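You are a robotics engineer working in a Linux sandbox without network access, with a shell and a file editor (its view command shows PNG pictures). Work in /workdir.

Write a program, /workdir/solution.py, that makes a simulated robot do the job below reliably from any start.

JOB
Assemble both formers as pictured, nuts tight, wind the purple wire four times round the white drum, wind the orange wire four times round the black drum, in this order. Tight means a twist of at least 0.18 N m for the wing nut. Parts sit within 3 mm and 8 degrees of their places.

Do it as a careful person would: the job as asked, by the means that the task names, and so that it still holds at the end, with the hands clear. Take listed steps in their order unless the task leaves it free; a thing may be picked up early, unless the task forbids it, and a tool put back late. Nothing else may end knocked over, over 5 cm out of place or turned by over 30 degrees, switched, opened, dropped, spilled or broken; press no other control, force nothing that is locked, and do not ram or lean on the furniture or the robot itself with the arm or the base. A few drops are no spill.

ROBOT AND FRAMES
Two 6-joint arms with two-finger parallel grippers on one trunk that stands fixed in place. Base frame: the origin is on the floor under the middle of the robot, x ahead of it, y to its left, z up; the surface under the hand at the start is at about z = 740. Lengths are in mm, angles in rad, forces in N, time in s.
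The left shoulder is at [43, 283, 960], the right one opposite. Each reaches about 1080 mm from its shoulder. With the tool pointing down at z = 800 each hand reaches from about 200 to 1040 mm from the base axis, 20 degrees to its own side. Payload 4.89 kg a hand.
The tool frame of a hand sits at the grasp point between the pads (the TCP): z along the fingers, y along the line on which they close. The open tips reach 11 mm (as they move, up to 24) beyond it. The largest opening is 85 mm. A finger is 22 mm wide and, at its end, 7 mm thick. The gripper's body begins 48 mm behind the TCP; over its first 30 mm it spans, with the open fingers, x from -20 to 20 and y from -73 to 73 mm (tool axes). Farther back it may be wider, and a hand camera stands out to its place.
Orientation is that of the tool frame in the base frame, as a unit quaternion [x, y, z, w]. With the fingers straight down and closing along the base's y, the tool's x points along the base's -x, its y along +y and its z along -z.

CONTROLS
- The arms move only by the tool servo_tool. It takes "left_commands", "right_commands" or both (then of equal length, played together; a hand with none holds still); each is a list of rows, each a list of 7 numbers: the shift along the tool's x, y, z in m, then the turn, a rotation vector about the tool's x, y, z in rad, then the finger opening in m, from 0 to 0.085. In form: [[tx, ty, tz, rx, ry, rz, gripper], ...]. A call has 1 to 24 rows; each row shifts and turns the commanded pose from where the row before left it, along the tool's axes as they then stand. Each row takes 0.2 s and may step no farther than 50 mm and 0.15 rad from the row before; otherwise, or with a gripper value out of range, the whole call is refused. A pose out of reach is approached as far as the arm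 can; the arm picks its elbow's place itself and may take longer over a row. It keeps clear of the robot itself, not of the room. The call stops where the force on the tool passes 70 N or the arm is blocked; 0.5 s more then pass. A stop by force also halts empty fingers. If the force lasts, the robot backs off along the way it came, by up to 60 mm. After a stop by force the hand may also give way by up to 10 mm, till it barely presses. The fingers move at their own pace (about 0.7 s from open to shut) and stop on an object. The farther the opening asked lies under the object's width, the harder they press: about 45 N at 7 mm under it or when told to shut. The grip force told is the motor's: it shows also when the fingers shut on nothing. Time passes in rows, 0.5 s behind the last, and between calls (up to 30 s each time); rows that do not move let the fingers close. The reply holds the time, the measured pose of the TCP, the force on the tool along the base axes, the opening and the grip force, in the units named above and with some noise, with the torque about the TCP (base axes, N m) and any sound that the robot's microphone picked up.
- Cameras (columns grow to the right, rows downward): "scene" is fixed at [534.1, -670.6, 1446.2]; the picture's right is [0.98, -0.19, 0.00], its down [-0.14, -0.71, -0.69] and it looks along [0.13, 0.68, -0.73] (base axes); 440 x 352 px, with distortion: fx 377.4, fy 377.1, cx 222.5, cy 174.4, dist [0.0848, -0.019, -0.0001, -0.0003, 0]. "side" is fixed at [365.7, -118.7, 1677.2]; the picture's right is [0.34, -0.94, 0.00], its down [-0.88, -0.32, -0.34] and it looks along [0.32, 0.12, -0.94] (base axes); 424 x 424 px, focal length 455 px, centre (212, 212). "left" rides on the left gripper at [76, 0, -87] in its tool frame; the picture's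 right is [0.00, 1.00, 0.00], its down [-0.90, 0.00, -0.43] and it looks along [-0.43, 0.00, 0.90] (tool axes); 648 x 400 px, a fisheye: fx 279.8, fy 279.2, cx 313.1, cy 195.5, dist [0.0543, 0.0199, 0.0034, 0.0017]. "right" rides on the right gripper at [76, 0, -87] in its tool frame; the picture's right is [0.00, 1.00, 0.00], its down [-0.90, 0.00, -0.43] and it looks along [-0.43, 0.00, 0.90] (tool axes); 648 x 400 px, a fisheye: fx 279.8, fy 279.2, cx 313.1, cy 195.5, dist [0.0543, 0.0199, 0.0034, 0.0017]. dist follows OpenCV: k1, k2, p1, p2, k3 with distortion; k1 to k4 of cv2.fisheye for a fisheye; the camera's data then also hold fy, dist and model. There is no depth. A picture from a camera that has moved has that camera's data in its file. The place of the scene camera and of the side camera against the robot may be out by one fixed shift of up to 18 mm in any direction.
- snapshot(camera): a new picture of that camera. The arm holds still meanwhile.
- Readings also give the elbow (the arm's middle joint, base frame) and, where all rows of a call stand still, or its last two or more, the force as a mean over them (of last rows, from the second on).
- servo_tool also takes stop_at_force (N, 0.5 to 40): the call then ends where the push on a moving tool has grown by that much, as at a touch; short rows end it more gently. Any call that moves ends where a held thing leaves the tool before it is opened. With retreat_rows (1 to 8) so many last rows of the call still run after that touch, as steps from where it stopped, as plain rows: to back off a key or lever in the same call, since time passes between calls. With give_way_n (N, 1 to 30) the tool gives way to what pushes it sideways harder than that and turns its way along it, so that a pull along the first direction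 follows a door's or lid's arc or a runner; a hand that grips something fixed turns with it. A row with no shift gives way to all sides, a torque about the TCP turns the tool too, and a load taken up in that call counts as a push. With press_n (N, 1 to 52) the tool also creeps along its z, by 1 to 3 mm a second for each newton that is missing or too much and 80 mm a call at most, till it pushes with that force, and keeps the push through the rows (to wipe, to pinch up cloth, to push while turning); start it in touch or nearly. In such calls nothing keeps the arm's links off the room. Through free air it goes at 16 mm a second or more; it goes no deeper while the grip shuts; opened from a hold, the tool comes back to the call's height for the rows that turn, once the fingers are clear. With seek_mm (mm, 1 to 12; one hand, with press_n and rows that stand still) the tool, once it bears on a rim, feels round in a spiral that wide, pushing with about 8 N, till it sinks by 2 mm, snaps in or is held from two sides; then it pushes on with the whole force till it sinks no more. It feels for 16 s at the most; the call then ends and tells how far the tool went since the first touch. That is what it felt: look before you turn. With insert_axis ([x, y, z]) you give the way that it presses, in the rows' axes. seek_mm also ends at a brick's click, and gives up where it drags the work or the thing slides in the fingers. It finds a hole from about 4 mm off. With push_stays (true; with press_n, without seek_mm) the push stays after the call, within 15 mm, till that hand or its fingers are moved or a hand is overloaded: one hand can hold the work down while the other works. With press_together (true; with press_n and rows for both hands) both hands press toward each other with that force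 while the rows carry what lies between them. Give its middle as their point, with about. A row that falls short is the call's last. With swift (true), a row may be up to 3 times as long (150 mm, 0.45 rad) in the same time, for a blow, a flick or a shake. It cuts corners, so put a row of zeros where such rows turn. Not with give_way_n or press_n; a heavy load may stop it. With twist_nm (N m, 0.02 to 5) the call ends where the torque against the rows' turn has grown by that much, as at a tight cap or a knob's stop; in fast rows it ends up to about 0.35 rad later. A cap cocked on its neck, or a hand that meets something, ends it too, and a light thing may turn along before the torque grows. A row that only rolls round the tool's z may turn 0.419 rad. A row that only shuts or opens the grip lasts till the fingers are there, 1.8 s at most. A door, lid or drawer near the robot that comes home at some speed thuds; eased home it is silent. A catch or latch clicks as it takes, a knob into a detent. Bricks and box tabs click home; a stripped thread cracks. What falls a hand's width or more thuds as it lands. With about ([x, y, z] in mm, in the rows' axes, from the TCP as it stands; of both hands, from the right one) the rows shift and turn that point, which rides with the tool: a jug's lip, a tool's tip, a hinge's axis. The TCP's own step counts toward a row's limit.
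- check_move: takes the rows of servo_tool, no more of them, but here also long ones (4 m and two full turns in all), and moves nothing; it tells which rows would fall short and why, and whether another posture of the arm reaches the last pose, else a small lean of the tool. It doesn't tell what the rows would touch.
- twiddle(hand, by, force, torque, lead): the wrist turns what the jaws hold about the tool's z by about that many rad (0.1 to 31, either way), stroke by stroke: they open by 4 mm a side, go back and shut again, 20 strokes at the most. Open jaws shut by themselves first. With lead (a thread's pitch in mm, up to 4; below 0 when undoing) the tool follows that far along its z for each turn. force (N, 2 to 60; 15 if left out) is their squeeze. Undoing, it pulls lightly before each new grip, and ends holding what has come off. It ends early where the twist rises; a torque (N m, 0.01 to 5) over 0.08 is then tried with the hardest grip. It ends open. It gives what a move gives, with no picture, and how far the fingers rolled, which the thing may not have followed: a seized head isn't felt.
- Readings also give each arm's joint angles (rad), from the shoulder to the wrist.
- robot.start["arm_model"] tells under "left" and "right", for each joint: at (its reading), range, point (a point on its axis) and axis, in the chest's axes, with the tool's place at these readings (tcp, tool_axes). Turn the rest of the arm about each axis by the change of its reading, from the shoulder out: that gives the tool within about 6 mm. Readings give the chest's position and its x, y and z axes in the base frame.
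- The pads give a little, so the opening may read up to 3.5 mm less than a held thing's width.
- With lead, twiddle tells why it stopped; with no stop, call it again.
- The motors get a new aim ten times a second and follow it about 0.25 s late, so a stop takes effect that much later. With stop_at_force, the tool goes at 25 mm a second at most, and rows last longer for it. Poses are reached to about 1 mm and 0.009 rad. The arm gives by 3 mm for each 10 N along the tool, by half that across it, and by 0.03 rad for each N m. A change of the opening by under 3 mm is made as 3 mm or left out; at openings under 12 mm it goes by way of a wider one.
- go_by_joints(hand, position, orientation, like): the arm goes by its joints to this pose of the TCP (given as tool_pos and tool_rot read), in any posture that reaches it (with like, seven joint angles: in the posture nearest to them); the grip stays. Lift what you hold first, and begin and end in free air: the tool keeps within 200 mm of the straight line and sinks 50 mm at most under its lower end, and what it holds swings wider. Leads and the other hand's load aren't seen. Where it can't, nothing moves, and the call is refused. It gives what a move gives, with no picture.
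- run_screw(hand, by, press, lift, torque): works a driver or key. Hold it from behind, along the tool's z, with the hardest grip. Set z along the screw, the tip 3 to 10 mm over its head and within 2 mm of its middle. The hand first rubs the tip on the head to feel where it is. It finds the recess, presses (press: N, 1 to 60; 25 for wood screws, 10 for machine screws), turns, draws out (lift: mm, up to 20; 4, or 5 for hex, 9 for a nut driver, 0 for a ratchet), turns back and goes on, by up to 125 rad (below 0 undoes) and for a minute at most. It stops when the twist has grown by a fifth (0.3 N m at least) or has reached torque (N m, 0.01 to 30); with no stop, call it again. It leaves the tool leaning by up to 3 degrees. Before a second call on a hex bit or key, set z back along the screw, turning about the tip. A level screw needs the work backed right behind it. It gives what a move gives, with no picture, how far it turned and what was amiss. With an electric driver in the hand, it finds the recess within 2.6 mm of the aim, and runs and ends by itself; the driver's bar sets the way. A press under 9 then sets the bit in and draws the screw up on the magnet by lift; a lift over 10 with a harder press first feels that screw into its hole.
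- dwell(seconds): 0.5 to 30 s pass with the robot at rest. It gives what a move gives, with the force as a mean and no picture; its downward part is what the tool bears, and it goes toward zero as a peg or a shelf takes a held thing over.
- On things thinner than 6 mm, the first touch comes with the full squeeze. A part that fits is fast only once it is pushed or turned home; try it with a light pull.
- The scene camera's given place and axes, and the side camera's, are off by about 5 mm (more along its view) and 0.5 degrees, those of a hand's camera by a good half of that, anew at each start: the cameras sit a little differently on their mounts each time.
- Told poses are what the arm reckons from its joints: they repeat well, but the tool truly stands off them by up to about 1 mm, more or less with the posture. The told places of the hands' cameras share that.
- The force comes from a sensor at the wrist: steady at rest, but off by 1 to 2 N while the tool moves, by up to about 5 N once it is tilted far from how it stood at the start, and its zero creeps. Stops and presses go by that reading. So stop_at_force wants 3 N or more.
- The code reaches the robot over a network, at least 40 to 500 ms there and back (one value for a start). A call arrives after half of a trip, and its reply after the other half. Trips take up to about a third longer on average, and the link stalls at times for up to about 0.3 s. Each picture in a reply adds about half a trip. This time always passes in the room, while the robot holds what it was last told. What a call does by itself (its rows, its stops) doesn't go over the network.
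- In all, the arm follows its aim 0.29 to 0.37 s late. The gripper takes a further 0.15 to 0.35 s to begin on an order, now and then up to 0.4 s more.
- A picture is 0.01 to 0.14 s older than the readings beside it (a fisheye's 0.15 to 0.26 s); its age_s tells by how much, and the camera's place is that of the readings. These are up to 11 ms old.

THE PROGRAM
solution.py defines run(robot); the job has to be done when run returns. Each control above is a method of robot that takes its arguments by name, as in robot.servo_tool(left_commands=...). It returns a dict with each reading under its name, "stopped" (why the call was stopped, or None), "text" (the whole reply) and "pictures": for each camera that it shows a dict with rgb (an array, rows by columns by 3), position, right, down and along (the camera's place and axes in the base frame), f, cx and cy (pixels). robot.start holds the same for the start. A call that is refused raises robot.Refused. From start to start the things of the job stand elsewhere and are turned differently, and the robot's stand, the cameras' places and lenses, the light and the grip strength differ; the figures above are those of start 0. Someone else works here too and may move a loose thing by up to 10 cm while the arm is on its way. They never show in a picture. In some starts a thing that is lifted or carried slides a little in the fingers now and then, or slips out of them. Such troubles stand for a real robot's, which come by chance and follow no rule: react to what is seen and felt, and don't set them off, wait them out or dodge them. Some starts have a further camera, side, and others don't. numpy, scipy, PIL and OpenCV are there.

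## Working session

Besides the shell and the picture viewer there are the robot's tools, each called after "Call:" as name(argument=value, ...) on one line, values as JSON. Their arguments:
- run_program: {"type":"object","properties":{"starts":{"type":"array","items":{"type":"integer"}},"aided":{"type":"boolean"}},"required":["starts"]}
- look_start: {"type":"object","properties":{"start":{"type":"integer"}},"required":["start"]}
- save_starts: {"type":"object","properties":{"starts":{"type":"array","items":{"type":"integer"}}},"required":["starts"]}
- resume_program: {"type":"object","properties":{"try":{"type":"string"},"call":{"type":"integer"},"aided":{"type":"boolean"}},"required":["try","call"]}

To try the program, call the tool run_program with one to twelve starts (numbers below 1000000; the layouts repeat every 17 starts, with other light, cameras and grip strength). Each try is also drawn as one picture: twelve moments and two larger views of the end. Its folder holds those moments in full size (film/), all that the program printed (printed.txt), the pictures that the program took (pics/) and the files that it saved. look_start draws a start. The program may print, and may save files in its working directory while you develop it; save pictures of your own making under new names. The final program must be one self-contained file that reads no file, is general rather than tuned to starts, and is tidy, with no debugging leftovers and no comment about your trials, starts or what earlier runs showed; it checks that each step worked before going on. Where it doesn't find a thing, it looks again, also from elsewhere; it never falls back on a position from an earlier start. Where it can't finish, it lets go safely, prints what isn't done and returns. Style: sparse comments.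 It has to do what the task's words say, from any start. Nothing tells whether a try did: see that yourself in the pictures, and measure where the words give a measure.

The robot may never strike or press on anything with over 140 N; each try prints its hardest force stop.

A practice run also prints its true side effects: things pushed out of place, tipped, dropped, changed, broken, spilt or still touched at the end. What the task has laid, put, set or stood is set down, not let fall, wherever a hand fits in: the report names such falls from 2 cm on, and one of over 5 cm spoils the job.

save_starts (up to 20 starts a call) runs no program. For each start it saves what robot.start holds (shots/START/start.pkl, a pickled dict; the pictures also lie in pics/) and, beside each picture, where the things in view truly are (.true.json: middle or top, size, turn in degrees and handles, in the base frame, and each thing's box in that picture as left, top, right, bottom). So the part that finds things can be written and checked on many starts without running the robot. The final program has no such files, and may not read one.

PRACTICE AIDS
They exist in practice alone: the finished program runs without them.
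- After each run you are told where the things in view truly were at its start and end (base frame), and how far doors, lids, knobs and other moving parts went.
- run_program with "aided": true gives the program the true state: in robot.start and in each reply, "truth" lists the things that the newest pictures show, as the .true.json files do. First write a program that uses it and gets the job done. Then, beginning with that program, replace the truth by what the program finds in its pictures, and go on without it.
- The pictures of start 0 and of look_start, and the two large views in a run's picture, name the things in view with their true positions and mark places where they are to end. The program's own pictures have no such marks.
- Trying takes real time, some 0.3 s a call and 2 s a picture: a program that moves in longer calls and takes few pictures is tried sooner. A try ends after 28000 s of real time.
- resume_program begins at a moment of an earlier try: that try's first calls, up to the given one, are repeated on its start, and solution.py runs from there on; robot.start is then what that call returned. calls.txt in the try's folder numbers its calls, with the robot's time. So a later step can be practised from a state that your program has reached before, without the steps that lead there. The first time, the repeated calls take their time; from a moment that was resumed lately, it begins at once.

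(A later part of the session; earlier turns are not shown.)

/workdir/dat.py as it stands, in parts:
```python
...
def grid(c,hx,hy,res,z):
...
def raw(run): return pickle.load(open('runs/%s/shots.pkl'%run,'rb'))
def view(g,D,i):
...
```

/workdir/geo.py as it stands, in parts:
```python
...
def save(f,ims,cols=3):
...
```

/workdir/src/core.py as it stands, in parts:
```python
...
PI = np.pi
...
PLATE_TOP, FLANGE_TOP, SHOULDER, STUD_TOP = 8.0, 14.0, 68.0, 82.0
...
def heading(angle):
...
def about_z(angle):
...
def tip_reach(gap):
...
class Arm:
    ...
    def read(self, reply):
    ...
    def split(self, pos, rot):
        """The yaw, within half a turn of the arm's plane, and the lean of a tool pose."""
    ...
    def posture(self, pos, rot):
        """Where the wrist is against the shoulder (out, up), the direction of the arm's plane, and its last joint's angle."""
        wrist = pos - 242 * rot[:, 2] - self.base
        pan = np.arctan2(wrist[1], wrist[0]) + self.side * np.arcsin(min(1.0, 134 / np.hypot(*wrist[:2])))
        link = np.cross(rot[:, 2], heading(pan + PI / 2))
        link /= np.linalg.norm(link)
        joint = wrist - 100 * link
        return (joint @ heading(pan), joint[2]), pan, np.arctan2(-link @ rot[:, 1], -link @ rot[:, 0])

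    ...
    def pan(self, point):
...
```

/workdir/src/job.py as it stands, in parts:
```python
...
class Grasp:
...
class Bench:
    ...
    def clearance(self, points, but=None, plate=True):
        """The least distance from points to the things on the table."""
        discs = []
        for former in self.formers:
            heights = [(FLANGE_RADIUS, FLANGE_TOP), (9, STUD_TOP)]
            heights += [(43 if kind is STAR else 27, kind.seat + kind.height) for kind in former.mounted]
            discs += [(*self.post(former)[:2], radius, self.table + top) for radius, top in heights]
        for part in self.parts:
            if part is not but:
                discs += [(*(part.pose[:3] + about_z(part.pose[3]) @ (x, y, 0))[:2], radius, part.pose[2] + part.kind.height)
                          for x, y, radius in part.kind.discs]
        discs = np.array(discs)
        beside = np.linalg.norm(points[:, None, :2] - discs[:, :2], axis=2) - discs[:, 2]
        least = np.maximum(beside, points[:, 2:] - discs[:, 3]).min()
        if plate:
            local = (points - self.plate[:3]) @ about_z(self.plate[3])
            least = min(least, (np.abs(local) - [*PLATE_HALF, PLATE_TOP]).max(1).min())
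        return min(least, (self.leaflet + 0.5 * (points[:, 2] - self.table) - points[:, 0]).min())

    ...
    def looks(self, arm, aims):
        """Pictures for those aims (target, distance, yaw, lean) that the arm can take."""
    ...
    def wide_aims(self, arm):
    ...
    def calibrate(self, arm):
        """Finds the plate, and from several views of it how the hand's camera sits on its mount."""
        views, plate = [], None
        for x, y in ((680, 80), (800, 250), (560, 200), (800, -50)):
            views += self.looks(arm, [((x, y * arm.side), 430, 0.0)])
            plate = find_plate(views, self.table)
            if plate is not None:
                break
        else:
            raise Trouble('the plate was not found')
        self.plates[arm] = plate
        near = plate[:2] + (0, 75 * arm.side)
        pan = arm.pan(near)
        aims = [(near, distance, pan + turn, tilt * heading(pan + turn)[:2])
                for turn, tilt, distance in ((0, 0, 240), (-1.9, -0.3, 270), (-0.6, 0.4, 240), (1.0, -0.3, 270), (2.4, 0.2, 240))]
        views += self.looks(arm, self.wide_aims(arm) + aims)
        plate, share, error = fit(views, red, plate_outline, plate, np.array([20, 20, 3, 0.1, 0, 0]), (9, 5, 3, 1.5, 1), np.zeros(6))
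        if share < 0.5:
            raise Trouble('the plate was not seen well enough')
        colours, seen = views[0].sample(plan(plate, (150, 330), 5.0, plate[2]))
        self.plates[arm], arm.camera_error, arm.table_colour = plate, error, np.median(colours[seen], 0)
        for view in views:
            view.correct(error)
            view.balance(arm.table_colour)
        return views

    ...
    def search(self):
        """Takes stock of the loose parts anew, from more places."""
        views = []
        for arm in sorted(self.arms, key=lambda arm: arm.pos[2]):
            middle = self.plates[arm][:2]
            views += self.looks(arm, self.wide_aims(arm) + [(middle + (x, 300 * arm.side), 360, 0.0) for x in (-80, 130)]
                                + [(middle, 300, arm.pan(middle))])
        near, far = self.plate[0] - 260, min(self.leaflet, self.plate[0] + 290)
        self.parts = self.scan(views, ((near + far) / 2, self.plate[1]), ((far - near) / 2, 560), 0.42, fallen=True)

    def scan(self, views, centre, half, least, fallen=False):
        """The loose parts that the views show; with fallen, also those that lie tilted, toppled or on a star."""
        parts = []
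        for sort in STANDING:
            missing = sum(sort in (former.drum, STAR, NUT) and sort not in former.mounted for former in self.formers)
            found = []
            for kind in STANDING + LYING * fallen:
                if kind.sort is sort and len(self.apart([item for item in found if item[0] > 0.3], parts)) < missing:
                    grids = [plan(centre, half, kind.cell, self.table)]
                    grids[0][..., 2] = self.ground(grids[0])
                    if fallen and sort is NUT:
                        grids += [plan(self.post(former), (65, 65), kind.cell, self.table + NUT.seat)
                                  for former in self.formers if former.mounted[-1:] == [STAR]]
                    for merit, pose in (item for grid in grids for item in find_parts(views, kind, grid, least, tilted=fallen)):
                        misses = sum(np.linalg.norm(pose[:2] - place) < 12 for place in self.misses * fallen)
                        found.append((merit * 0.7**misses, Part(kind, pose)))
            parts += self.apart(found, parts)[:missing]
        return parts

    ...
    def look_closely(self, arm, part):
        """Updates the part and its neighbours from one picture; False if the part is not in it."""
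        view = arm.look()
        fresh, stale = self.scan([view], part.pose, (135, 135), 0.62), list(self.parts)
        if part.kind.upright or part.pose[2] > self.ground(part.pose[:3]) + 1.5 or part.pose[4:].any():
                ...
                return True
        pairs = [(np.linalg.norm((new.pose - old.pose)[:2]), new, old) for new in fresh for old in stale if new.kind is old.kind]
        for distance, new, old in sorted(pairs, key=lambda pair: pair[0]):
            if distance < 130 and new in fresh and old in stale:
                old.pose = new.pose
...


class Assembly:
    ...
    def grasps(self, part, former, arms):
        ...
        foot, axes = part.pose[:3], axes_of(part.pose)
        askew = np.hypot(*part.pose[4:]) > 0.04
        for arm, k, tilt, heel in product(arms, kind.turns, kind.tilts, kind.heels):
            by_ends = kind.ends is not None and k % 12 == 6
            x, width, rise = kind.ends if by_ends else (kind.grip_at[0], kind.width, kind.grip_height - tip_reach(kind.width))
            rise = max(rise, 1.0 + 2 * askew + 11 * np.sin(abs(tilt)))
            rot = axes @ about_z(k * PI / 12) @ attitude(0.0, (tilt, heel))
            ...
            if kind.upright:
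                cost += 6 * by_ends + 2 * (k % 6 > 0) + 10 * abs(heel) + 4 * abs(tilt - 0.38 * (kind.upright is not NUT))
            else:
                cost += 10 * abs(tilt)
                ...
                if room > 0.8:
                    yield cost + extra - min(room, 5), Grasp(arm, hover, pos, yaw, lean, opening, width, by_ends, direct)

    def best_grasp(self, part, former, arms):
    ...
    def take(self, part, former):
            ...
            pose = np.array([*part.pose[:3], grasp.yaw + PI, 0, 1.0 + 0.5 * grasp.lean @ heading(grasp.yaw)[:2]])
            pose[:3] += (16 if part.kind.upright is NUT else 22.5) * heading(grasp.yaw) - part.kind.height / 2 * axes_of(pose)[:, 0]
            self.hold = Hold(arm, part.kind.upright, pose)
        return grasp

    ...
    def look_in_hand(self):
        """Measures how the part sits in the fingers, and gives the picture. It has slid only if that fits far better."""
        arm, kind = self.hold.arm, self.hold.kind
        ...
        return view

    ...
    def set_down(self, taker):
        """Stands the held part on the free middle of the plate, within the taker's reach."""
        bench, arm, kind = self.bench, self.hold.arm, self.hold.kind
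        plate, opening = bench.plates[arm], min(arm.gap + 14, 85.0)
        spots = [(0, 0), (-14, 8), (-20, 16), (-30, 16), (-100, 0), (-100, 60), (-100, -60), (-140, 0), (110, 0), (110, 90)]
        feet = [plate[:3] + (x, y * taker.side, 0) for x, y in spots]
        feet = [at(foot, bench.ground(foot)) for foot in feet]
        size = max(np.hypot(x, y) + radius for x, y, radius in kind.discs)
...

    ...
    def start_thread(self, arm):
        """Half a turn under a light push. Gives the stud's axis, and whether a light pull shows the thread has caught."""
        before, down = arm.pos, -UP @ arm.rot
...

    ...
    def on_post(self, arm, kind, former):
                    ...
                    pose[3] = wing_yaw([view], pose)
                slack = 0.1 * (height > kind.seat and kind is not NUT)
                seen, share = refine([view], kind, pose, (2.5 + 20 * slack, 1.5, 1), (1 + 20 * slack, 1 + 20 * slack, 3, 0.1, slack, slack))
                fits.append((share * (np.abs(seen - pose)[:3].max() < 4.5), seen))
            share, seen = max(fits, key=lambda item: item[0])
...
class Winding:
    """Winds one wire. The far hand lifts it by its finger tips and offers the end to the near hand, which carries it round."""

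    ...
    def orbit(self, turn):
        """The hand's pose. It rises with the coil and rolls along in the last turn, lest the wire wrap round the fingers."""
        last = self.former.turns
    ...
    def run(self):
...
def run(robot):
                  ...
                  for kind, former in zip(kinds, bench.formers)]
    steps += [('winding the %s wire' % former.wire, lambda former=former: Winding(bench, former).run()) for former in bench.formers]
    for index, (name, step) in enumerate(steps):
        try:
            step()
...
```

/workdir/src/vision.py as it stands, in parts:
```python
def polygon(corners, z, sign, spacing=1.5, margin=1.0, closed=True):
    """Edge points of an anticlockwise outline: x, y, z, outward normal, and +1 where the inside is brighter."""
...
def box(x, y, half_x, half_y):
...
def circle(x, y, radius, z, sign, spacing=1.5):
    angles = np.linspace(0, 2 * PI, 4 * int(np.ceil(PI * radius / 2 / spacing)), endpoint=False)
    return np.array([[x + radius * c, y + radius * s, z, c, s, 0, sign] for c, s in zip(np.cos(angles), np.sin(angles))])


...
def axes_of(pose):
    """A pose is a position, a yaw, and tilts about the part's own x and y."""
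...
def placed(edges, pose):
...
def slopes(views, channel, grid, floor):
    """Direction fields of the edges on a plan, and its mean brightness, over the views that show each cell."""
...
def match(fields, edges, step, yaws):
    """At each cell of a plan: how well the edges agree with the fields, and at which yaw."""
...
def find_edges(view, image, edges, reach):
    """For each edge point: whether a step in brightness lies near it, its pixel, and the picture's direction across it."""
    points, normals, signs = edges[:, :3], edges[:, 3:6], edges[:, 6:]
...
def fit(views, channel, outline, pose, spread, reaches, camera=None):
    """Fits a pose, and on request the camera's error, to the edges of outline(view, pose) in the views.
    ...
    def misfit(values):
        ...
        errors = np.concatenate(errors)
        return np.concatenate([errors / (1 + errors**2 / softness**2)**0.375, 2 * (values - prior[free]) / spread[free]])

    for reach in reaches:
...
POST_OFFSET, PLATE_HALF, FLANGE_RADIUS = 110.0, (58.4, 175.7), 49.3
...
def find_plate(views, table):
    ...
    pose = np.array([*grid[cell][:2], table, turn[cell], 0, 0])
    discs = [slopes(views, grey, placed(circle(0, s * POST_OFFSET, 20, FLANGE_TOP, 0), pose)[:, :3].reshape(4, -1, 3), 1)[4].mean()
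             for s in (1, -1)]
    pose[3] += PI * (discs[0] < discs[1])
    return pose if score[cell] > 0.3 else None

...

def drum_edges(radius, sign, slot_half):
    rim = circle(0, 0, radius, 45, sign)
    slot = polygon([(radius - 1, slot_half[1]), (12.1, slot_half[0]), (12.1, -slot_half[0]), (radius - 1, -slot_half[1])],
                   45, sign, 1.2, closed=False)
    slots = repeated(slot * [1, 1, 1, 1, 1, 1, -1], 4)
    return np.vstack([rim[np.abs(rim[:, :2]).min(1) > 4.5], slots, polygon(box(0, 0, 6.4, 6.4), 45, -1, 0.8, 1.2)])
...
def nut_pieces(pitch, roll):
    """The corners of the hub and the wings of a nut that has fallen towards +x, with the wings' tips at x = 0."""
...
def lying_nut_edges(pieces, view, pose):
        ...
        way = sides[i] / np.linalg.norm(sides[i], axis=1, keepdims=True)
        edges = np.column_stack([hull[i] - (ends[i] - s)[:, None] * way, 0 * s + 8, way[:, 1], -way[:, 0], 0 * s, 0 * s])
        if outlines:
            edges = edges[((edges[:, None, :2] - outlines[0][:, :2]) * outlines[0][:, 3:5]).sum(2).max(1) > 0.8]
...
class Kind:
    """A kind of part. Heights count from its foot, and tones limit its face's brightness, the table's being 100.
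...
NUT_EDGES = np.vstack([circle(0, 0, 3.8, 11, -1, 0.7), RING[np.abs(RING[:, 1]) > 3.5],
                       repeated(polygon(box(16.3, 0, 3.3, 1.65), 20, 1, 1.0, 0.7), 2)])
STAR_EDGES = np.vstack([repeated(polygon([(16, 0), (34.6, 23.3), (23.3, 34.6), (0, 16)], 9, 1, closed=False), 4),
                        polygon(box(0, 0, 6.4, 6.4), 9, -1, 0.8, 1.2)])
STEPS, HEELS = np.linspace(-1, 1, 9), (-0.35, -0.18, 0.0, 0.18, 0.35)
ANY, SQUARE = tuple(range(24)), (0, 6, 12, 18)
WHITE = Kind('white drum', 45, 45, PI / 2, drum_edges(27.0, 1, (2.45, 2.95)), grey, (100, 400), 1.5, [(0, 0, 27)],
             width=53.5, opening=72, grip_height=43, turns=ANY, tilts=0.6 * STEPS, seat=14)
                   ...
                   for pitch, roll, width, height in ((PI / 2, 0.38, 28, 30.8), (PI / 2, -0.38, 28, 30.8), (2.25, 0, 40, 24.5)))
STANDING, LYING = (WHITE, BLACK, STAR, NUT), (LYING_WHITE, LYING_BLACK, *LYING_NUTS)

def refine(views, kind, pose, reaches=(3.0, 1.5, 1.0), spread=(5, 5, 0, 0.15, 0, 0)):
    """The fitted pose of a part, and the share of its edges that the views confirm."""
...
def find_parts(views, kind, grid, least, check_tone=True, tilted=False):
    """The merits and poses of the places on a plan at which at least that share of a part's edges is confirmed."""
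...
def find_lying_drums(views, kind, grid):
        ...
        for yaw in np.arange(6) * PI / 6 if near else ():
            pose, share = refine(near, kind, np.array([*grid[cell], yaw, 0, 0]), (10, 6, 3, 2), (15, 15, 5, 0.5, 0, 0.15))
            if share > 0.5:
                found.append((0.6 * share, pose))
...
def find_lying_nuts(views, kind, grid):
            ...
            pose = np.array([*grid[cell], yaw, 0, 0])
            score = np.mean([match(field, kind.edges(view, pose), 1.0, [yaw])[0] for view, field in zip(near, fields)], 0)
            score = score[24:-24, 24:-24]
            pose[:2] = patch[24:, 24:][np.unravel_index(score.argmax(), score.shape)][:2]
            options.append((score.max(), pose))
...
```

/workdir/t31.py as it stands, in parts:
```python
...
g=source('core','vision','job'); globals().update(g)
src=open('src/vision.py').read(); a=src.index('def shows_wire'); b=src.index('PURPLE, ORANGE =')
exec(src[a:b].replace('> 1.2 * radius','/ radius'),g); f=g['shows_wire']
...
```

```bash
cd /workdir && rm -rf src_044 && cp -r src src_044 && python - <<'E'
def edit(path,pairs):
    s=open(path).read()
    for a,b in pairs:
        assert s.count(a)==1,(s.count(a),a)
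        s=s.replace(a,b)
    open(path,'w').write(s)
edit('src/core.py',[
('''"""Where the wrist is against the shoulder (out, up), the direction of the arm's plane, and its last joint's angle."""''',
 '''"""The wrist's place against the shoulder (out, up), the heading of the arm's plane, and the wrist's roll."""'''),
])
edit('src/vision.py',[
('''    return np.array([[x + radius * c, y + radius * s, z, c, s, 0, sign] for c, s in zip(np.cos(angles), np.sin(angles))])
''','''    normals = zip(np.cos(angles), np.sin(angles))
    return np.array([[x + radius * c, y + radius * s, z, c, s, 0, sign] for c, s in normals])
'''),
('''"""For each edge point: whether a step in brightness lies near it, its pixel, and the picture's direction across it."""''',
 '''"""For each edge point: whether a step in brightness lies near, its pixel and normal, and whether it is in view."""'''),
('''        return np.concatenate([errors / (1 + errors**2 / softness**2)**0.375, 2 * (values - prior[free]) / spread[free]])
''','''        errors /= (1 + errors**2 / softness**2)**0.375
        return np.concatenate([errors, 2 * (values - prior[free]) / spread[free]])
'''),
('''    discs = [slopes(views, grey, placed(circle(0, s * POST_OFFSET, 20, FLANGE_TOP, 0), pose)[:, :3].reshape(4, -1, 3), 1)[4].mean()
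             for s in (1, -1)]
    pose[3] += PI * (discs[0] < discs[1])
''','''    rings = [placed(circle(0, s * POST_OFFSET, 20, FLANGE_TOP, 0), pose)[:, :3].reshape(4, -1, 3) for s in (1, -1)]
    tones = [slopes(views, grey, ring, 1)[4].mean() for ring in rings]
    pose[3] += PI * (tones[0] < tones[1])
'''),
('''def drum_edges(radius, sign, slot_half):
    rim = circle(0, 0, radius, 45, sign)
    slot = polygon([(radius - 1, slot_half[1]), (12.1, slot_half[0]), (12.1, -slot_half[0]), (radius - 1, -slot_half[1])],
                   45, sign, 1.2, closed=False)
''','''def drum_edges(radius, sign, slot_halves):
    rim, (inner, outer) = circle(0, 0, radius, 45, sign), slot_halves
    corners = [(radius - 1, outer), (12.1, inner), (12.1, -inner), (radius - 1, -outer)]
    slot = polygon(corners, 45, sign, 1.2, closed=False)
'''),
('''        edges = np.column_stack([hull[i] - (ends[i] - s)[:, None] * way, 0 * s + 8, way[:, 1], -way[:, 0], 0 * s, 0 * s])
''','''        points, zero = hull[i] - (ends[i] - s)[:, None] * way, np.zeros(len(s))
        edges = np.column_stack([points, zero + 8, way[:, 1], -way[:, 0], zero, zero])
'''),
('''            pose, share = refine(near, kind, np.array([*grid[cell], yaw, 0, 0]), (10, 6, 3, 2), (15, 15, 5, 0.5, 0, 0.15))
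''','''            start = np.array([*grid[cell], yaw, 0, 0])
            pose, share = refine(near, kind, start, (10, 6, 3, 2), (15, 15, 5, 0.5, 0, 0.15))
'''),
('''            score = np.mean([match(field, kind.edges(view, pose), 1.0, [yaw])[0] for view, field in zip(near, fields)], 0)
            score = score[24:-24, 24:-24]
''','''            scores = [match(field, kind.edges(view, pose), 1.0, [yaw])[0] for view, field in zip(near, fields)]
            score = np.mean(scores, 0)[24:-24, 24:-24]
'''),
])
s=open('src/vision.py').read()
a=s.index("WHITE = Kind("); b=s.index("STANDING, LYING =")
s=s[:a]+'''WHITE = Kind('white drum', height=45, face=45, period=PI / 2, edges=drum_edges(27.0, 1, (2.45, 2.95)),
             channel=grey, tones=(100, 400), cell=1.5, discs=[(0, 0, 27)],
             width=53.5, opening=72, grip_height=43, turns=ANY, tilts=0.6 * STEPS, seat=14)
BLACK = Kind('black drum', height=45, face=45, period=PI / 2, edges=drum_edges(20.9, 0, (3.1, 3.2)),
             channel=grey, tones=(0, 85), cell=1.5, discs=[(0, 0, 21)],
             width=41.5, opening=60, grip_height=44, turns=ANY, tilts=0.6 * STEPS, seat=14)
STAR = Kind('star', height=9, face=9, period=PI / 2, edges=STAR_EDGES,
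            channel=yellow, tones=(100, 400), cell=2.0, discs=[(0, 0, 21)] + [(*xy, 13) for xy in box(0, 0, 22, 22)],
            width=48.5, opening=68, grip_height=22.3, turns=SQUARE, tilts=0.22 * STEPS, seat=59)
NUT = Kind('nut', height=20, face=11, period=PI, edges=NUT_EDGES,
           channel=grey, tones=(40, 400), cell=1.0, discs=[(0, 0, 9.5), (-14, 0, 6), (14, 0, 6)],
           width=18, opening=32, grip_height=27, turns=SQUARE, tilts=0.45 * STEPS, ends=(0, 40, 11.5), seat=68)
LYING_WHITE = Kind('toppled white drum', height=54, face=45, period=PI, edges=partial(lying_drum_edges, 27, 1),
                   channel=grey, tones=(115, 400), cell=3.0, discs=[(0, 0, 35)],
                   width=53.5, opening=72, grip_height=40, turns=SQUARE, tilts=0.6 * STEPS[4:], heels=HEELS,
                   ends=(0, 45, 19), upright=WHITE)
LYING_BLACK = Kind('toppled black drum', height=42, face=30, period=PI, edges=partial(lying_drum_edges, 21, -1),
                   channel=grey, tones=(0, 75), cell=3.0, discs=[(0, 0, 31)],
                   width=41.5, opening=60, grip_height=36, turns=SQUARE, tilts=0.6 * STEPS[4:], heels=HEELS,
                   ends=(0, 45, 14), upright=BLACK)
LYING_NUTS = tuple(
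    Kind('toppled nut', height=18, face=8, period=2 * PI, edges=partial(lying_nut_edges, nut_pieces(pitch, roll)),
         channel=grey, tones=(0, 400), cell=2.0, discs=[(-10, 0, 10), (-3, -13, 8), (-3, 13, 8)],
         width=width, opening=width + 12, grip_height=height, turns=(6, 11, 12, 13, 18), tilts=0.3 * STEPS[4:],
         grip_at=(-4, 12.6 * roll), ends=(-8, 15, 4), upright=NUT)
    for pitch, roll, width, height in ((PI / 2, 0.38, 28, 30.8), (PI / 2, -0.38, 28, 30.8), (2.25, 0, 40, 24.5)))
'''+s[b:]
open('src/vision.py','w').write(s)
edit('src/job.py',[
('''                discs += [(*(part.pose[:3] + about_z(part.pose[3]) @ (x, y, 0))[:2], radius, part.pose[2] + part.kind.height)
                          for x, y, radius in part.kind.discs]
''','''                top, turn = part.pose[2] + part.kind.height, about_z(part.pose[3])[:2, :2]
                discs += [(*(part.pose[:2] + turn @ (x, y)), radius, top) for x, y, radius in part.kind.discs]
'''),
('''        aims = [(near, distance, pan + turn, tilt * heading(pan + turn)[:2])
                for turn, tilt, distance in ((0, 0, 240), (-1.9, -0.3, 270), (-0.6, 0.4, 240), (1.0, -0.3, 270), (2.4, 0.2, 240))]
''','''        stances = ((0, 0, 240), (-1.9, -0.3, 270), (-0.6, 0.4, 240), (1.0, -0.3, 270), (2.4, 0.2, 240))
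        aims = [(near, distance, pan + turn, tilt * heading(pan + turn)[:2]) for turn, tilt, distance in stances]
'''),
('''        plate, share, error = fit(views, red, plate_outline, plate, np.array([20, 20, 3, 0.1, 0, 0]), (9, 5, 3, 1.5, 1), np.zeros(6))
''','''        spread = np.array([20, 20, 3, 0.1, 0, 0])
        plate, share, error = fit(views, red, plate_outline, plate, spread, (9, 5, 3, 1.5, 1), np.zeros(6))
'''),
('''            views += self.looks(arm, self.wide_aims(arm) + [(middle + (x, 300 * arm.side), 360, 0.0) for x in (-80, 130)]
                                + [(middle, 300, arm.pan(middle))])
''','''            outer = [(middle + (x, 300 * arm.side), 360, 0.0) for x in (-80, 130)]
            views += self.looks(arm, self.wide_aims(arm) + outer + [(middle, 300, arm.pan(middle))])
'''),
('''                    for merit, pose in (item for grid in grids for item in find_parts(views, kind, grid, least, tilted=fallen)):
''','''                    hits = [hit for grid in grids for hit in find_parts(views, kind, grid, least, tilted=fallen)]
                    for merit, pose in hits:
'''),
('''        pairs = [(np.linalg.norm((new.pose - old.pose)[:2]), new, old) for new in fresh for old in stale if new.kind is old.kind]
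''','''        pairs = [(np.linalg.norm((new.pose - old.pose)[:2]), new, old)
                 for new, old in product(fresh, stale) if new.kind is old.kind]
'''),
('''        askew = np.hypot(*part.pose[4:]) > 0.04
''','''        askew = np.hypot(*part.pose[4:]) > 0.04
        sides = kind.grip_at[0], kind.width, kind.grip_height - tip_reach(kind.width)
'''),
('''            x, width, rise = kind.ends if by_ends else (kind.grip_at[0], kind.width, kind.grip_height - tip_reach(kind.width))
''','''            x, width, rise = kind.ends if by_ends else sides
'''),
('''                cost += 6 * by_ends + 2 * (k % 6 > 0) + 10 * abs(heel) + 4 * abs(tilt - 0.38 * (kind.upright is not NUT))
''','''                best_tilt = 0.0 if kind.upright is NUT else 0.38
                cost += 6 * by_ends + 2 * (k % 6 > 0) + 10 * abs(heel) + 4 * abs(tilt - best_tilt)
'''),
('''                    yield cost + extra - min(room, 5), Grasp(arm, hover, pos, yaw, lean, opening, width, by_ends, direct)
''','''                    grasp = Grasp(arm, hover, pos, yaw, lean, opening, width, by_ends, direct)
                    yield cost + extra - min(room, 5), grasp
'''),
('''            pose[:3] += (16 if part.kind.upright is NUT else 22.5) * heading(grasp.yaw) - part.kind.height / 2 * axes_of(pose)[:, 0]
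''','''            to_foot = 16 if part.kind.upright is NUT else 22.5
            pose[:3] += to_foot * heading(grasp.yaw) - part.kind.height / 2 * axes_of(pose)[:, 0]
'''),
('''"""Measures how the part sits in the fingers, and gives the picture. It has slid only if that fits far better."""''',
 '''"""Measures how the part sits in the fingers, and gives the picture. A slide must fit clearly better."""'''),
('''        spots = [(0, 0), (-14, 8), (-20, 16), (-30, 16), (-100, 0), (-100, 60), (-100, -60), (-140, 0), (110, 0), (110, 90)]
''','''        spots = [(0, 0), (-14, 8), (-20, 16), (-30, 16),
                 (-100, 0), (-100, 60), (-100, -60), (-140, 0), (110, 0), (110, 90)]
'''),
('''"""Stands the held part on the free middle of the plate, within the taker's reach."""''',
 '''"""Stands the held part on the plate's middle, or else beside the plate, within the taker's reach."""'''),
('''"""Half a turn under a light push. Gives the stud's axis, and whether a light pull shows the thread has caught."""''',
 '''"""Half a turn under a light push. Gives the stud's axis, and whether the thread stands a light pull."""'''),
('''                slack = 0.1 * (height > kind.seat and kind is not NUT)
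                seen, share = refine([view], kind, pose, (2.5 + 20 * slack, 1.5, 1), (1 + 20 * slack, 1 + 20 * slack, 3, 0.1, slack, slack))
''','''                shift, tilt = (3, 0.1) if height > kind.seat and kind is not NUT else (1, 0)
                seen, share = refine([view], kind, pose, (1.5 + shift, 1.5, 1), (shift, shift, 3, 0.1, tilt, tilt))
'''),
('''"""Winds one wire. The far hand lifts it by its finger tips and offers the end to the near hand, which carries it round."""''',
 '''"""Winds one wire. The far hand lifts it and offers its end to the near hand, which carries the end round."""'''),
('''"""The hand's pose. It rises with the coil and rolls along in the last turn, lest the wire wrap round the fingers."""''',
 '''"""The hand's pose. It rises with the coil, and rolls along in the last turn to twist the wire less."""'''),
('''    steps += [('winding the %s wire' % former.wire, lambda former=former: Winding(bench, former).run()) for former in bench.formers]
''','''    steps += [('winding the %s wire' % former.wire, lambda former=former: Winding(bench, former).run())
              for former in bench.formers]
'''),
])
E
awk 'length>120{print FILENAME":"FNR": "$0}' src/core.py src/vision.py src/job.py; python mk.py final; python -m pyflakes solution.py 2>&1 | head; grep -n "check_tone" solution.py; python t41.py | grep mean
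```

```text
python3.13: No module named pyflakes
575:def find_parts(views, kind, grid, least, check_tone=True, tilted=False):
584:    if check_tone:
white drum 18 mean [-0.3   0.08  0.    0.7   0.72] sd [0.48 0.51 0.01 0.07 0.05] min [-1.38 -0.92 -0.01  0.57  0.65] max [0.72 0.83 0.01 0.85 0.85]
black drum 18 mean [-0.23  0.11  0.    0.82  0.82] sd [0.62 0.67 0.01 0.08 0.08] min [-1.67 -1.79 -0.01  0.66  0.64] max [0.79 1.29 0.01 0.94 0.96]
star 33 mean [-0.03  0.06 -0.    0.85  0.91] sd [1.   0.71 0.   0.07 0.02] min [-1.54 -1.54 -0.01  0.6   0.85] max [2.68 1.78 0.01 0.92 0.96]
nut 39 mean [-0.44 -0.24  0.    0.77  0.82] sd [0.79 0.82 0.01 0.1  0.1 ] min [-1.87 -1.58 -0.02  0.52  0.57] max [1.75 1.69 0.02 0.95 0.95]
```

```bash
cd /workdir && python - <<'E'
s=open('src/vision.py').read()
a='''    if check_tone:
        ring = np.hypot(*np.meshgrid(*[np.arange(-12, 13) * kind.cell] * 2)) - (6.5 if kind is NUT else 11)
        ring = (np.abs(ring) < 1.5).astype(np.float32)
        tone = np.exp(cv2.filter2D(fields[4], -1, ring / ring.sum())) - 10
        score *= (kind.tones[0] < tone) & (tone < kind.tones[1])
'''
assert a in s
s=s.replace(a,''.join(l[4:]+'\n' for l in a.split('\n')[1:-1])).replace("least, check_tone=True, tilted","least, tilted")
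open('src/vision.py','w').write(s)
E
python mk.py; ls -t v | head -60 | tr '\n' ' '; ls runs/001*/pics runs/002*/pics 2>/dev/null | head -30 | tr '\n' ' '
```

```text
a.png top.png turn.png check_lead.png check_coil.png hand_over.png b.png c.png m_scene.png m_side.png m_left.png m_right.png runs/002_start0/pics: 000_left.json 000_left.png 000_right.json 000_right.png 000_scene.json 000_scene.png 000_side.json 000_side.png 007_left.json 007_left.png 
```

View /workdir/start0/pics/000_left.png

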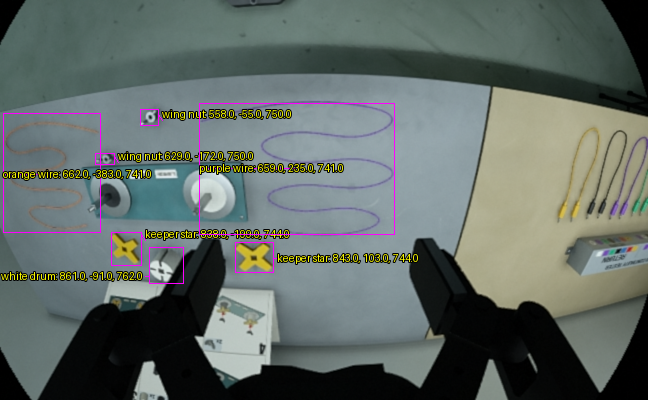

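```bash
cd /workdir && python -c "
from PIL import Image
im=Image.open('runs/002_start0/pics/007_left.png'); print(im.size); im.rotate(180).resize((1296,800),Image.BICUBIC).save('v/a.png')"
```

```text
(648, 400)
```

View /workdir/v/a.png

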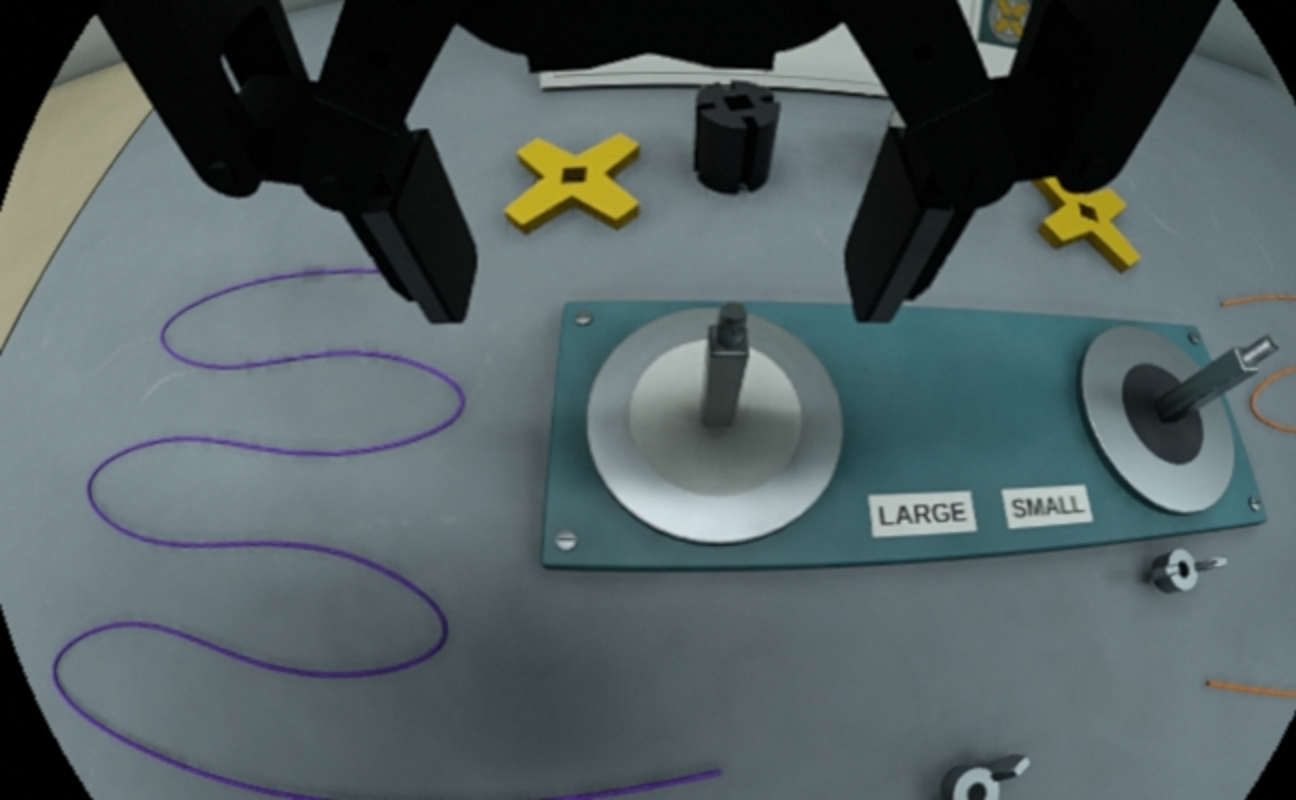

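```bash
cd /workdir && python - <<'E'
from dat import *
from PIL import Image
D=raw('044_start81'); ims=[]
for d in D:
    if d['tag'].endswith('check_coil'): ims.append(cv2.resize(d['rgb'][::-1,::-1],None,fx=1.25,fy=1.25,interpolation=cv2.INTER_CUBIC))
im=np.hstack(ims[:2])
sc=np.array(Image.open('start0/pics/000_scene.png').convert('RGB'))
f=glob.glob('runs/001*/pics/*.png')+glob.glob('runs/003*/pics/*.png'); print(f[:40])
Image.fromarray(im).save('v/a.png')
E
```

```text
['runs/003_start0/pics/025_left.png', 'runs/003_start0/pics/000_scene.png', 'runs/003_start0/pics/000_left.png', 'runs/003_start0/pics/030_left.png', 'runs/003_start0/pics/015_left.png', 'runs/003_start0/pics/013_left.png', 'runs/003_start0/pics/000_right.png', 'runs/003_start0/pics/042_left.png', 'runs/003_start0/pics/046_right.png', 'runs/003_start0/pics/010_left.png', 'runs/003_start0/pics/035_left.png', 'runs/003_start0/pics/007_left.png', 'runs/003_start0/pics/048_right.png', 'runs/003_start0/pics/037_left.png', 'runs/003_start0/pics/027_left.png', 'runs/003_start0/pics/019_left.png', 'runs/003_start0/pics/022_left.png', 'runs/003_start0/pics/000_side.png']
```

View /workdir/v/a.png

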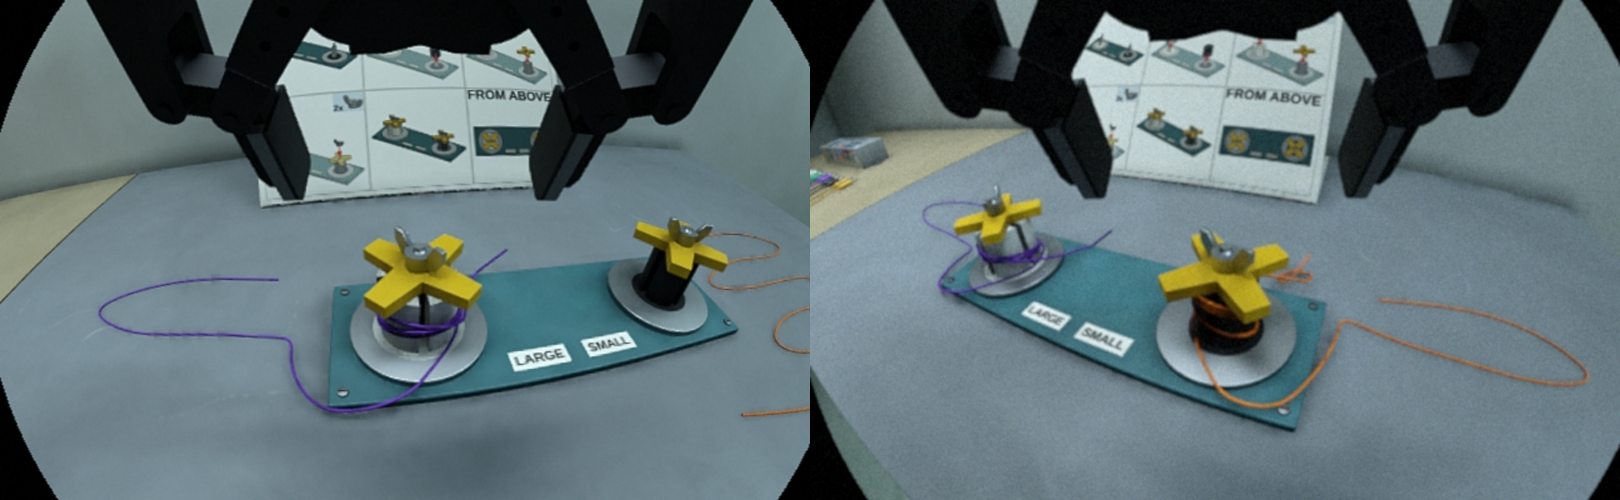

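Call:
run_program(starts=[110,111,113,114,117,118])

```text
start 110: the program ran to its end; ended at 885 s after 560 calls; force stops 0; side effects: none; picture: runs/046_start110/film.png
truly, at the start (base frame, mm): white drum middle [905.0, 112.0, 762.0], turned -152.0 degrees; keeper star middle [949.0, 233.0, 744.0], turned -8.0 degrees; black drum middle [721.0, -74.0, 762.0], turned 85.0 degrees; keeper star middle [988.0, -225.0, 744.0], turned 19.0 degrees; wing nut middle [951.0, -55.0, 750.0], turned 161.0 degrees; wing nut middle [676.0, 36.0, 750.0], turned -163.0 degrees; purple wire middle [759.0, 335.0, 741.0]; orange wire middle [762.0, -283.0, 741.0]
truly, at the end (base frame, mm): white drum middle [803.0, 134.0, 777.0], turned 180.0 degrees; keeper star middle [803.0, 135.0, 804.0], turned 0.0 degrees; black drum middle [803.0, -86.0, 777.0], turned 90.0 degrees; keeper star middle [1054.0, -225.0, 744.0], turned 21.0 degrees; wing nut middle [951.0, -55.0, 750.0], turned 161.0 degrees; wing nut middle [676.0, 36.0, 750.0], turned -163.0 degrees; purple wire middle [759.0, 335.0, 741.0]; orange wire middle [762.0, -283.0, 741.0]
Trying again: what the right hand held slipped out
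Trying again: the star was not gripped well
Trying again: no hand can take the star
Trying again: no star was found
Trying again: no star was found
Trying again: no star was found
Trying again: no star was found
Trying again: no star was found
Trying again: no star was found
Trying again: no star was found
Trying again: no star was found
Trying again: no star was found
Trying again: no star was found
Trying again: no star was found
Trying again: no star was found
Stopped: the star could not be put on the small former
Not done: the star of the small former; the nut of the large former; the nut of the small former; winding the purple wire; winding the orange wire
ended at 885 s

start 111: the program ran to its end; ended at 1042 s after 508 calls; force stops 0; side effects: none; picture: runs/046_start111/film.png
truly, at the start (base frame, mm): white drum middle [716.0, -177.0, 762.0], turned -89.0 degrees; keeper star middle [918.0, 92.0, 744.0], turned 1.0 degrees; black drum middle [970.0, -35.0, 762.0], turned -126.0 degrees; keeper star middle [913.0, -218.0, 744.0], turned 125.0 degrees; wing nut middle [693.0, -35.0, 750.0], turned 98.0 degrees; wing nut middle [642.0, -124.0, 750.0], turned -83.0 degrees; purple wire middle [759.0, 235.0, 741.0]; orange wire middle [762.0, -383.0, 741.0]
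truly, at the end (base frame, mm): white drum middle [803.0, 35.0, 776.0], turned -90.0 degrees; keeper star middle [803.0, 34.0, 803.0], turned 0.0 degrees; black drum middle [803.0, -185.0, 776.0], turned 180.0 degrees; keeper star middle [803.0, -186.0, 803.0], turned 90.0 degrees; wing nut middle [803.0, 35.0, 818.0], turned -142.0 degrees; wing nut middle [803.0, -185.0, 818.0], turned -108.0 degrees; purple wire middle [823.0, 97.0, 757.0]; orange wire middle [820.0, -253.0, 754.0]
ended at 1042 s

start 113: the program ran to its end; ended at 1026 s after 489 calls; force stops 0; side effects: none; picture: runs/046_start113/film.png
truly, at the start (base frame, mm): white drum middle [823.0, 23.0, 762.0], turned -173.0 degrees; keeper star middle [810.0, 131.0, 744.0], turned 110.0 degrees; black drum middle [798.0, -153.0, 762.0], turned -75.0 degrees; keeper star middle [859.0, -289.0, 744.0], turned 130.0 degrees; wing nut middle [624.0, -111.0, 750.0], turned -132.0 degrees; wing nut middle [616.0, -23.0, 750.0], turned 51.0 degrees; purple wire middle [659.0, 285.0, 741.0]; orange wire middle [662.0, -333.0, 741.0]
truly, at the end (base frame, mm): white drum middle [703.0, 84.0, 776.0], turned 180.0 degrees; keeper star middle [703.0, 85.0, 803.0], turned 90.0 degrees; black drum middle [703.0, -135.0, 776.0], turned -91.0 degrees; keeper star middle [703.0, -135.0, 803.0], turned 90.0 degrees; wing nut middle [703.0, -135.0, 818.0], turned -108.0 degrees; wing nut middle [703.0, 85.0, 818.0], turned 36.0 degrees; purple wire middle [715.0, 148.0, 757.0]; orange wire middle [719.0, -202.0, 757.0]
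ended at 1026 s

start 114: the program ran to its end; ended at 1196 s after 530 calls; force stops 0; side effects: none; picture: runs/046_start114/film.png
truly, at the start (base frame, mm): white drum middle [943.0, -32.0, 762.0], turned -24.0 degrees; keeper star middle [937.0, 215.0, 744.0], turned 170.0 degrees; black drum middle [883.0, 75.0, 762.0], turned -163.0 degrees; keeper star middle [928.0, -227.0, 744.0], turned -46.0 degrees; wing nut middle [700.0, -11.0, 750.0], turned -51.0 degrees; wing nut middle [684.0, -100.0, 750.0], turned -70.0 degrees; purple wire middle [759.0, 235.0, 741.0]; orange wire middle [762.0, -383.0, 741.0]
truly, at the end (base frame, mm): white drum middle [803.0, 34.0, 776.0], turned 0.0 degrees; keeper star middle [803.0, 34.0, 803.0], turned -180.0 degrees; black drum middle [803.0, -185.0, 776.0], turned 180.0 degrees; keeper star middle [802.0, -185.0, 803.0], turned -90.0 degrees; wing nut middle [803.0, 35.0, 818.0], turned 36.0 degrees; wing nut middle [803.0, -185.0, 818.0], turned 73.0 degrees; purple wire middle [815.0, 98.0, 755.0]; orange wire middle [804.0, -261.0, 750.0]
Stopped: the orange wire does not slide round the drum
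Not done: winding the orange wire
ended at 1196 s

start 117: the program ran to its end; ended at 2057 s after 888 calls; force stops 0; side effects: none; picture: runs/046_start117/film.png
truly, at the start (base frame, mm): white drum middle [932.0, -151.0, 762.0], turned -14.0 degrees; keeper star middle [892.0, 162.0, 744.0], turned 178.0 degrees; black drum middle [892.0, 17.0, 762.0], turned -93.0 degrees; keeper star middle [901.0, -254.0, 744.0], turned -79.0 degrees; wing nut middle [825.0, -121.0, 750.0], turned -83.0 degrees; wing nut middle [629.0, -132.0, 750.0], turned 62.0 degrees; purple wire middle [709.0, 235.0, 741.0]; orange wire middle [712.0, -383.0, 741.0]
truly, at the end (base frame, mm): white drum middle [753.0, 35.0, 776.0], turned 90.0 degrees; keeper star middle [753.0, 35.0, 803.0], turned -180.0 degrees; black drum middle [753.0, -185.0, 776.0], turned -90.0 degrees; keeper star middle [753.0, -185.0, 803.0], turned -90.0 degrees; wing nut middle [753.0, -185.0, 818.0], turned -104.0 degrees; wing nut middle [753.0, 35.0, 818.0], turned 39.0 degrees; purple wire middle [765.0, 98.0, 758.0]; orange wire middle [770.0, -253.0, 755.0]
Trying again: what the right hand held slipped out
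Trying again: what the left hand held slipped out
Trying again: what the left hand held slipped out
Trying again: what the left hand held slipped out
Trying again: what the left hand held slipped out
Trying again: the nut is not where it was
Trying again: the nut was not gripped well
Trying again: the nut was not gripped well
Trying again: what the right hand held slipped out
Trying again: what the right hand held slipped out
ended at 2057 s

start 118: the program ran to its end; ended at 1235 s after 548 calls; force stops 0; side effects: none; picture: runs/046_start118/film.png
truly, at the start (base frame, mm): white drum middle [854.0, 6.0, 762.0], turned 11.0 degrees; keeper star middle [914.0, 232.0, 744.0], turned -113.0 degrees; black drum middle [893.0, 83.0, 762.0], turned -115.0 degrees; keeper star middle [915.0, -168.0, 744.0], turned 47.0 degrees; wing nut middle [601.0, 19.0, 750.0], turned -52.0 degrees; wing nut middle [637.0, 75.0, 750.0], turned -25.0 degrees; purple wire middle [709.0, 335.0, 741.0]; orange wire middle [712.0, -283.0, 741.0]
truly, at the end (base frame, mm): white drum middle [753.0, 135.0, 776.0], turned 91.0 degrees; keeper star middle [753.0, 135.0, 803.0], turned -90.0 degrees; black drum middle [753.0, -86.0, 776.0], turned -90.0 degrees; keeper star middle [753.0, -85.0, 803.0], turned 0.0 degrees; wing nut middle [753.0, -85.0, 818.0], turned 69.0 degrees; wing nut middle [753.0, 135.0, 818.0], turned 43.0 degrees; purple wire middle [772.0, 193.0, 761.0]; orange wire middle [769.0, -152.0, 755.0]
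Trying again: the white drum was not gripped well
Trying again: what the left hand held slipped out
ended at 1235 s
```

```bash
cd /workdir && grep -n "! \|> mount\|< on_post\|> search\|< scan\|> set_down\|< take\|best_grasp\|picture" runs/046_start110/log.txt | grep -v "! fetch\|! put_on" | awk -F: '$1>230' | tr -s ' ' | cut -c1-220 | head -60
```

```text
231: 226.5 < best_grasp = G(left [947.42 232.78 761.75] yaw -0.14 lean [0. 0.] open 68 direct True)
236: 235.0 picture 33
238: 235.0 < scan = [star[947.23 232.57 739.45 1.43]]
240: 235.0 > best_grasp(star[947.23 232.57 739.45 1.43], large, [left])
241: 235.0 < best_grasp = G(left [947.23 232.57 761.75] yaw -0.14 lean [0. 0.] open 68 direct True)
246: 246.2 < take = G(left [947.23 232.57 761.75] yaw -0.14 lean [0. 0.] open 68 direct True)
256: 250.9 picture 34
272: 260.1 picture 35
275: 260.1 < on_post = [801.54 134.8 798.58 0. 0. 0. ]
276: 260.1 > mount(star, small)
281: 260.1 > best_grasp(star[ 986.98 -225.76 739.45 0.33], small, [left, right])
282: 260.1 < best_grasp = G(right [ 983.72 -226.88 762.94] yaw 0.33 lean [0.16 0.05] open 68 direct False)
287: 268.3 picture 36
289: 268.3 < scan = [star[ 986.52 -226.04 739.45 0.33]]
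291: 268.3 > best_grasp(star[ 986.52 -226.04 739.45 0.33], small, [right])
292: 268.3 < best_grasp = G(right [ 983.26 -227.16 762.94] yaw 0.33 lean [0.16 0.05] open 68 direct False)
297: 279.1 ! take: Trouble('the star was not gripped well')
307: 283.2 > best_grasp(star[ 986.52 -226.04 739.45 0.33], small, [left, right])
308: 283.2 < best_grasp = G(right [ 983.26 -227.16 762.94] yaw -2.81 lean [0.16 0.05] open 68 direct False)
312: 290.1 picture 37
314: 290.1 < scan = [star[1052.85 -224.83 739.45 0.38]]
316: 290.1 > best_grasp(star[1052.85 -224.83 739.45 0.38], small, [left, right])
317: 290.1 ! best_grasp: Trouble('no hand can take the star')
318: 290.1 ! take: Trouble('no hand can take the star')
325: 292.7 > search()
328: 298.7 picture 38
331: 301.6 picture 39
334: 304.7 picture 40
337: 307.5 picture 41
340: 311.2 picture 42
344: 320.5 picture 43
347: 323.4 picture 44
350: 327.2 picture 45
353: 331.0 picture 46
356: 334.5 picture 47
358: 334.5 < scan = [nut[675.04 35.1 739.45 0.3 ], nut[950.03 -55.98 739.45 2.79]]
359: 334.5 ! choose: Trouble('no star was found')
366: 348.4 > search()
369: 351.2 picture 48
372: 354.2 picture 49
375: 357.3 picture 50
378: 360.2 picture 51
381: 364.6 picture 52
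385: 373.7 picture 53
388: 376.6 picture 54
391: 379.5 picture 55
394: 382.4 picture 56
397: 385.9 picture 57
399: 385.9 < scan = [nut[674.97 35.13 739.45 0.3 ], nut[949.93 -56.01 739.45 2.79]]
400: 385.9 ! choose: Trouble('no star was found')
407: 398.8 > search()
410: 402.5 picture 58
413: 406.3 picture 59
416: 410.1 picture 60
419: 413.0 picture 61
422: 417.4 picture 62
426: 425.7 picture 63
429: 428.6 picture 64
432: 431.6 picture 65
435: 434.5 picture 66
```

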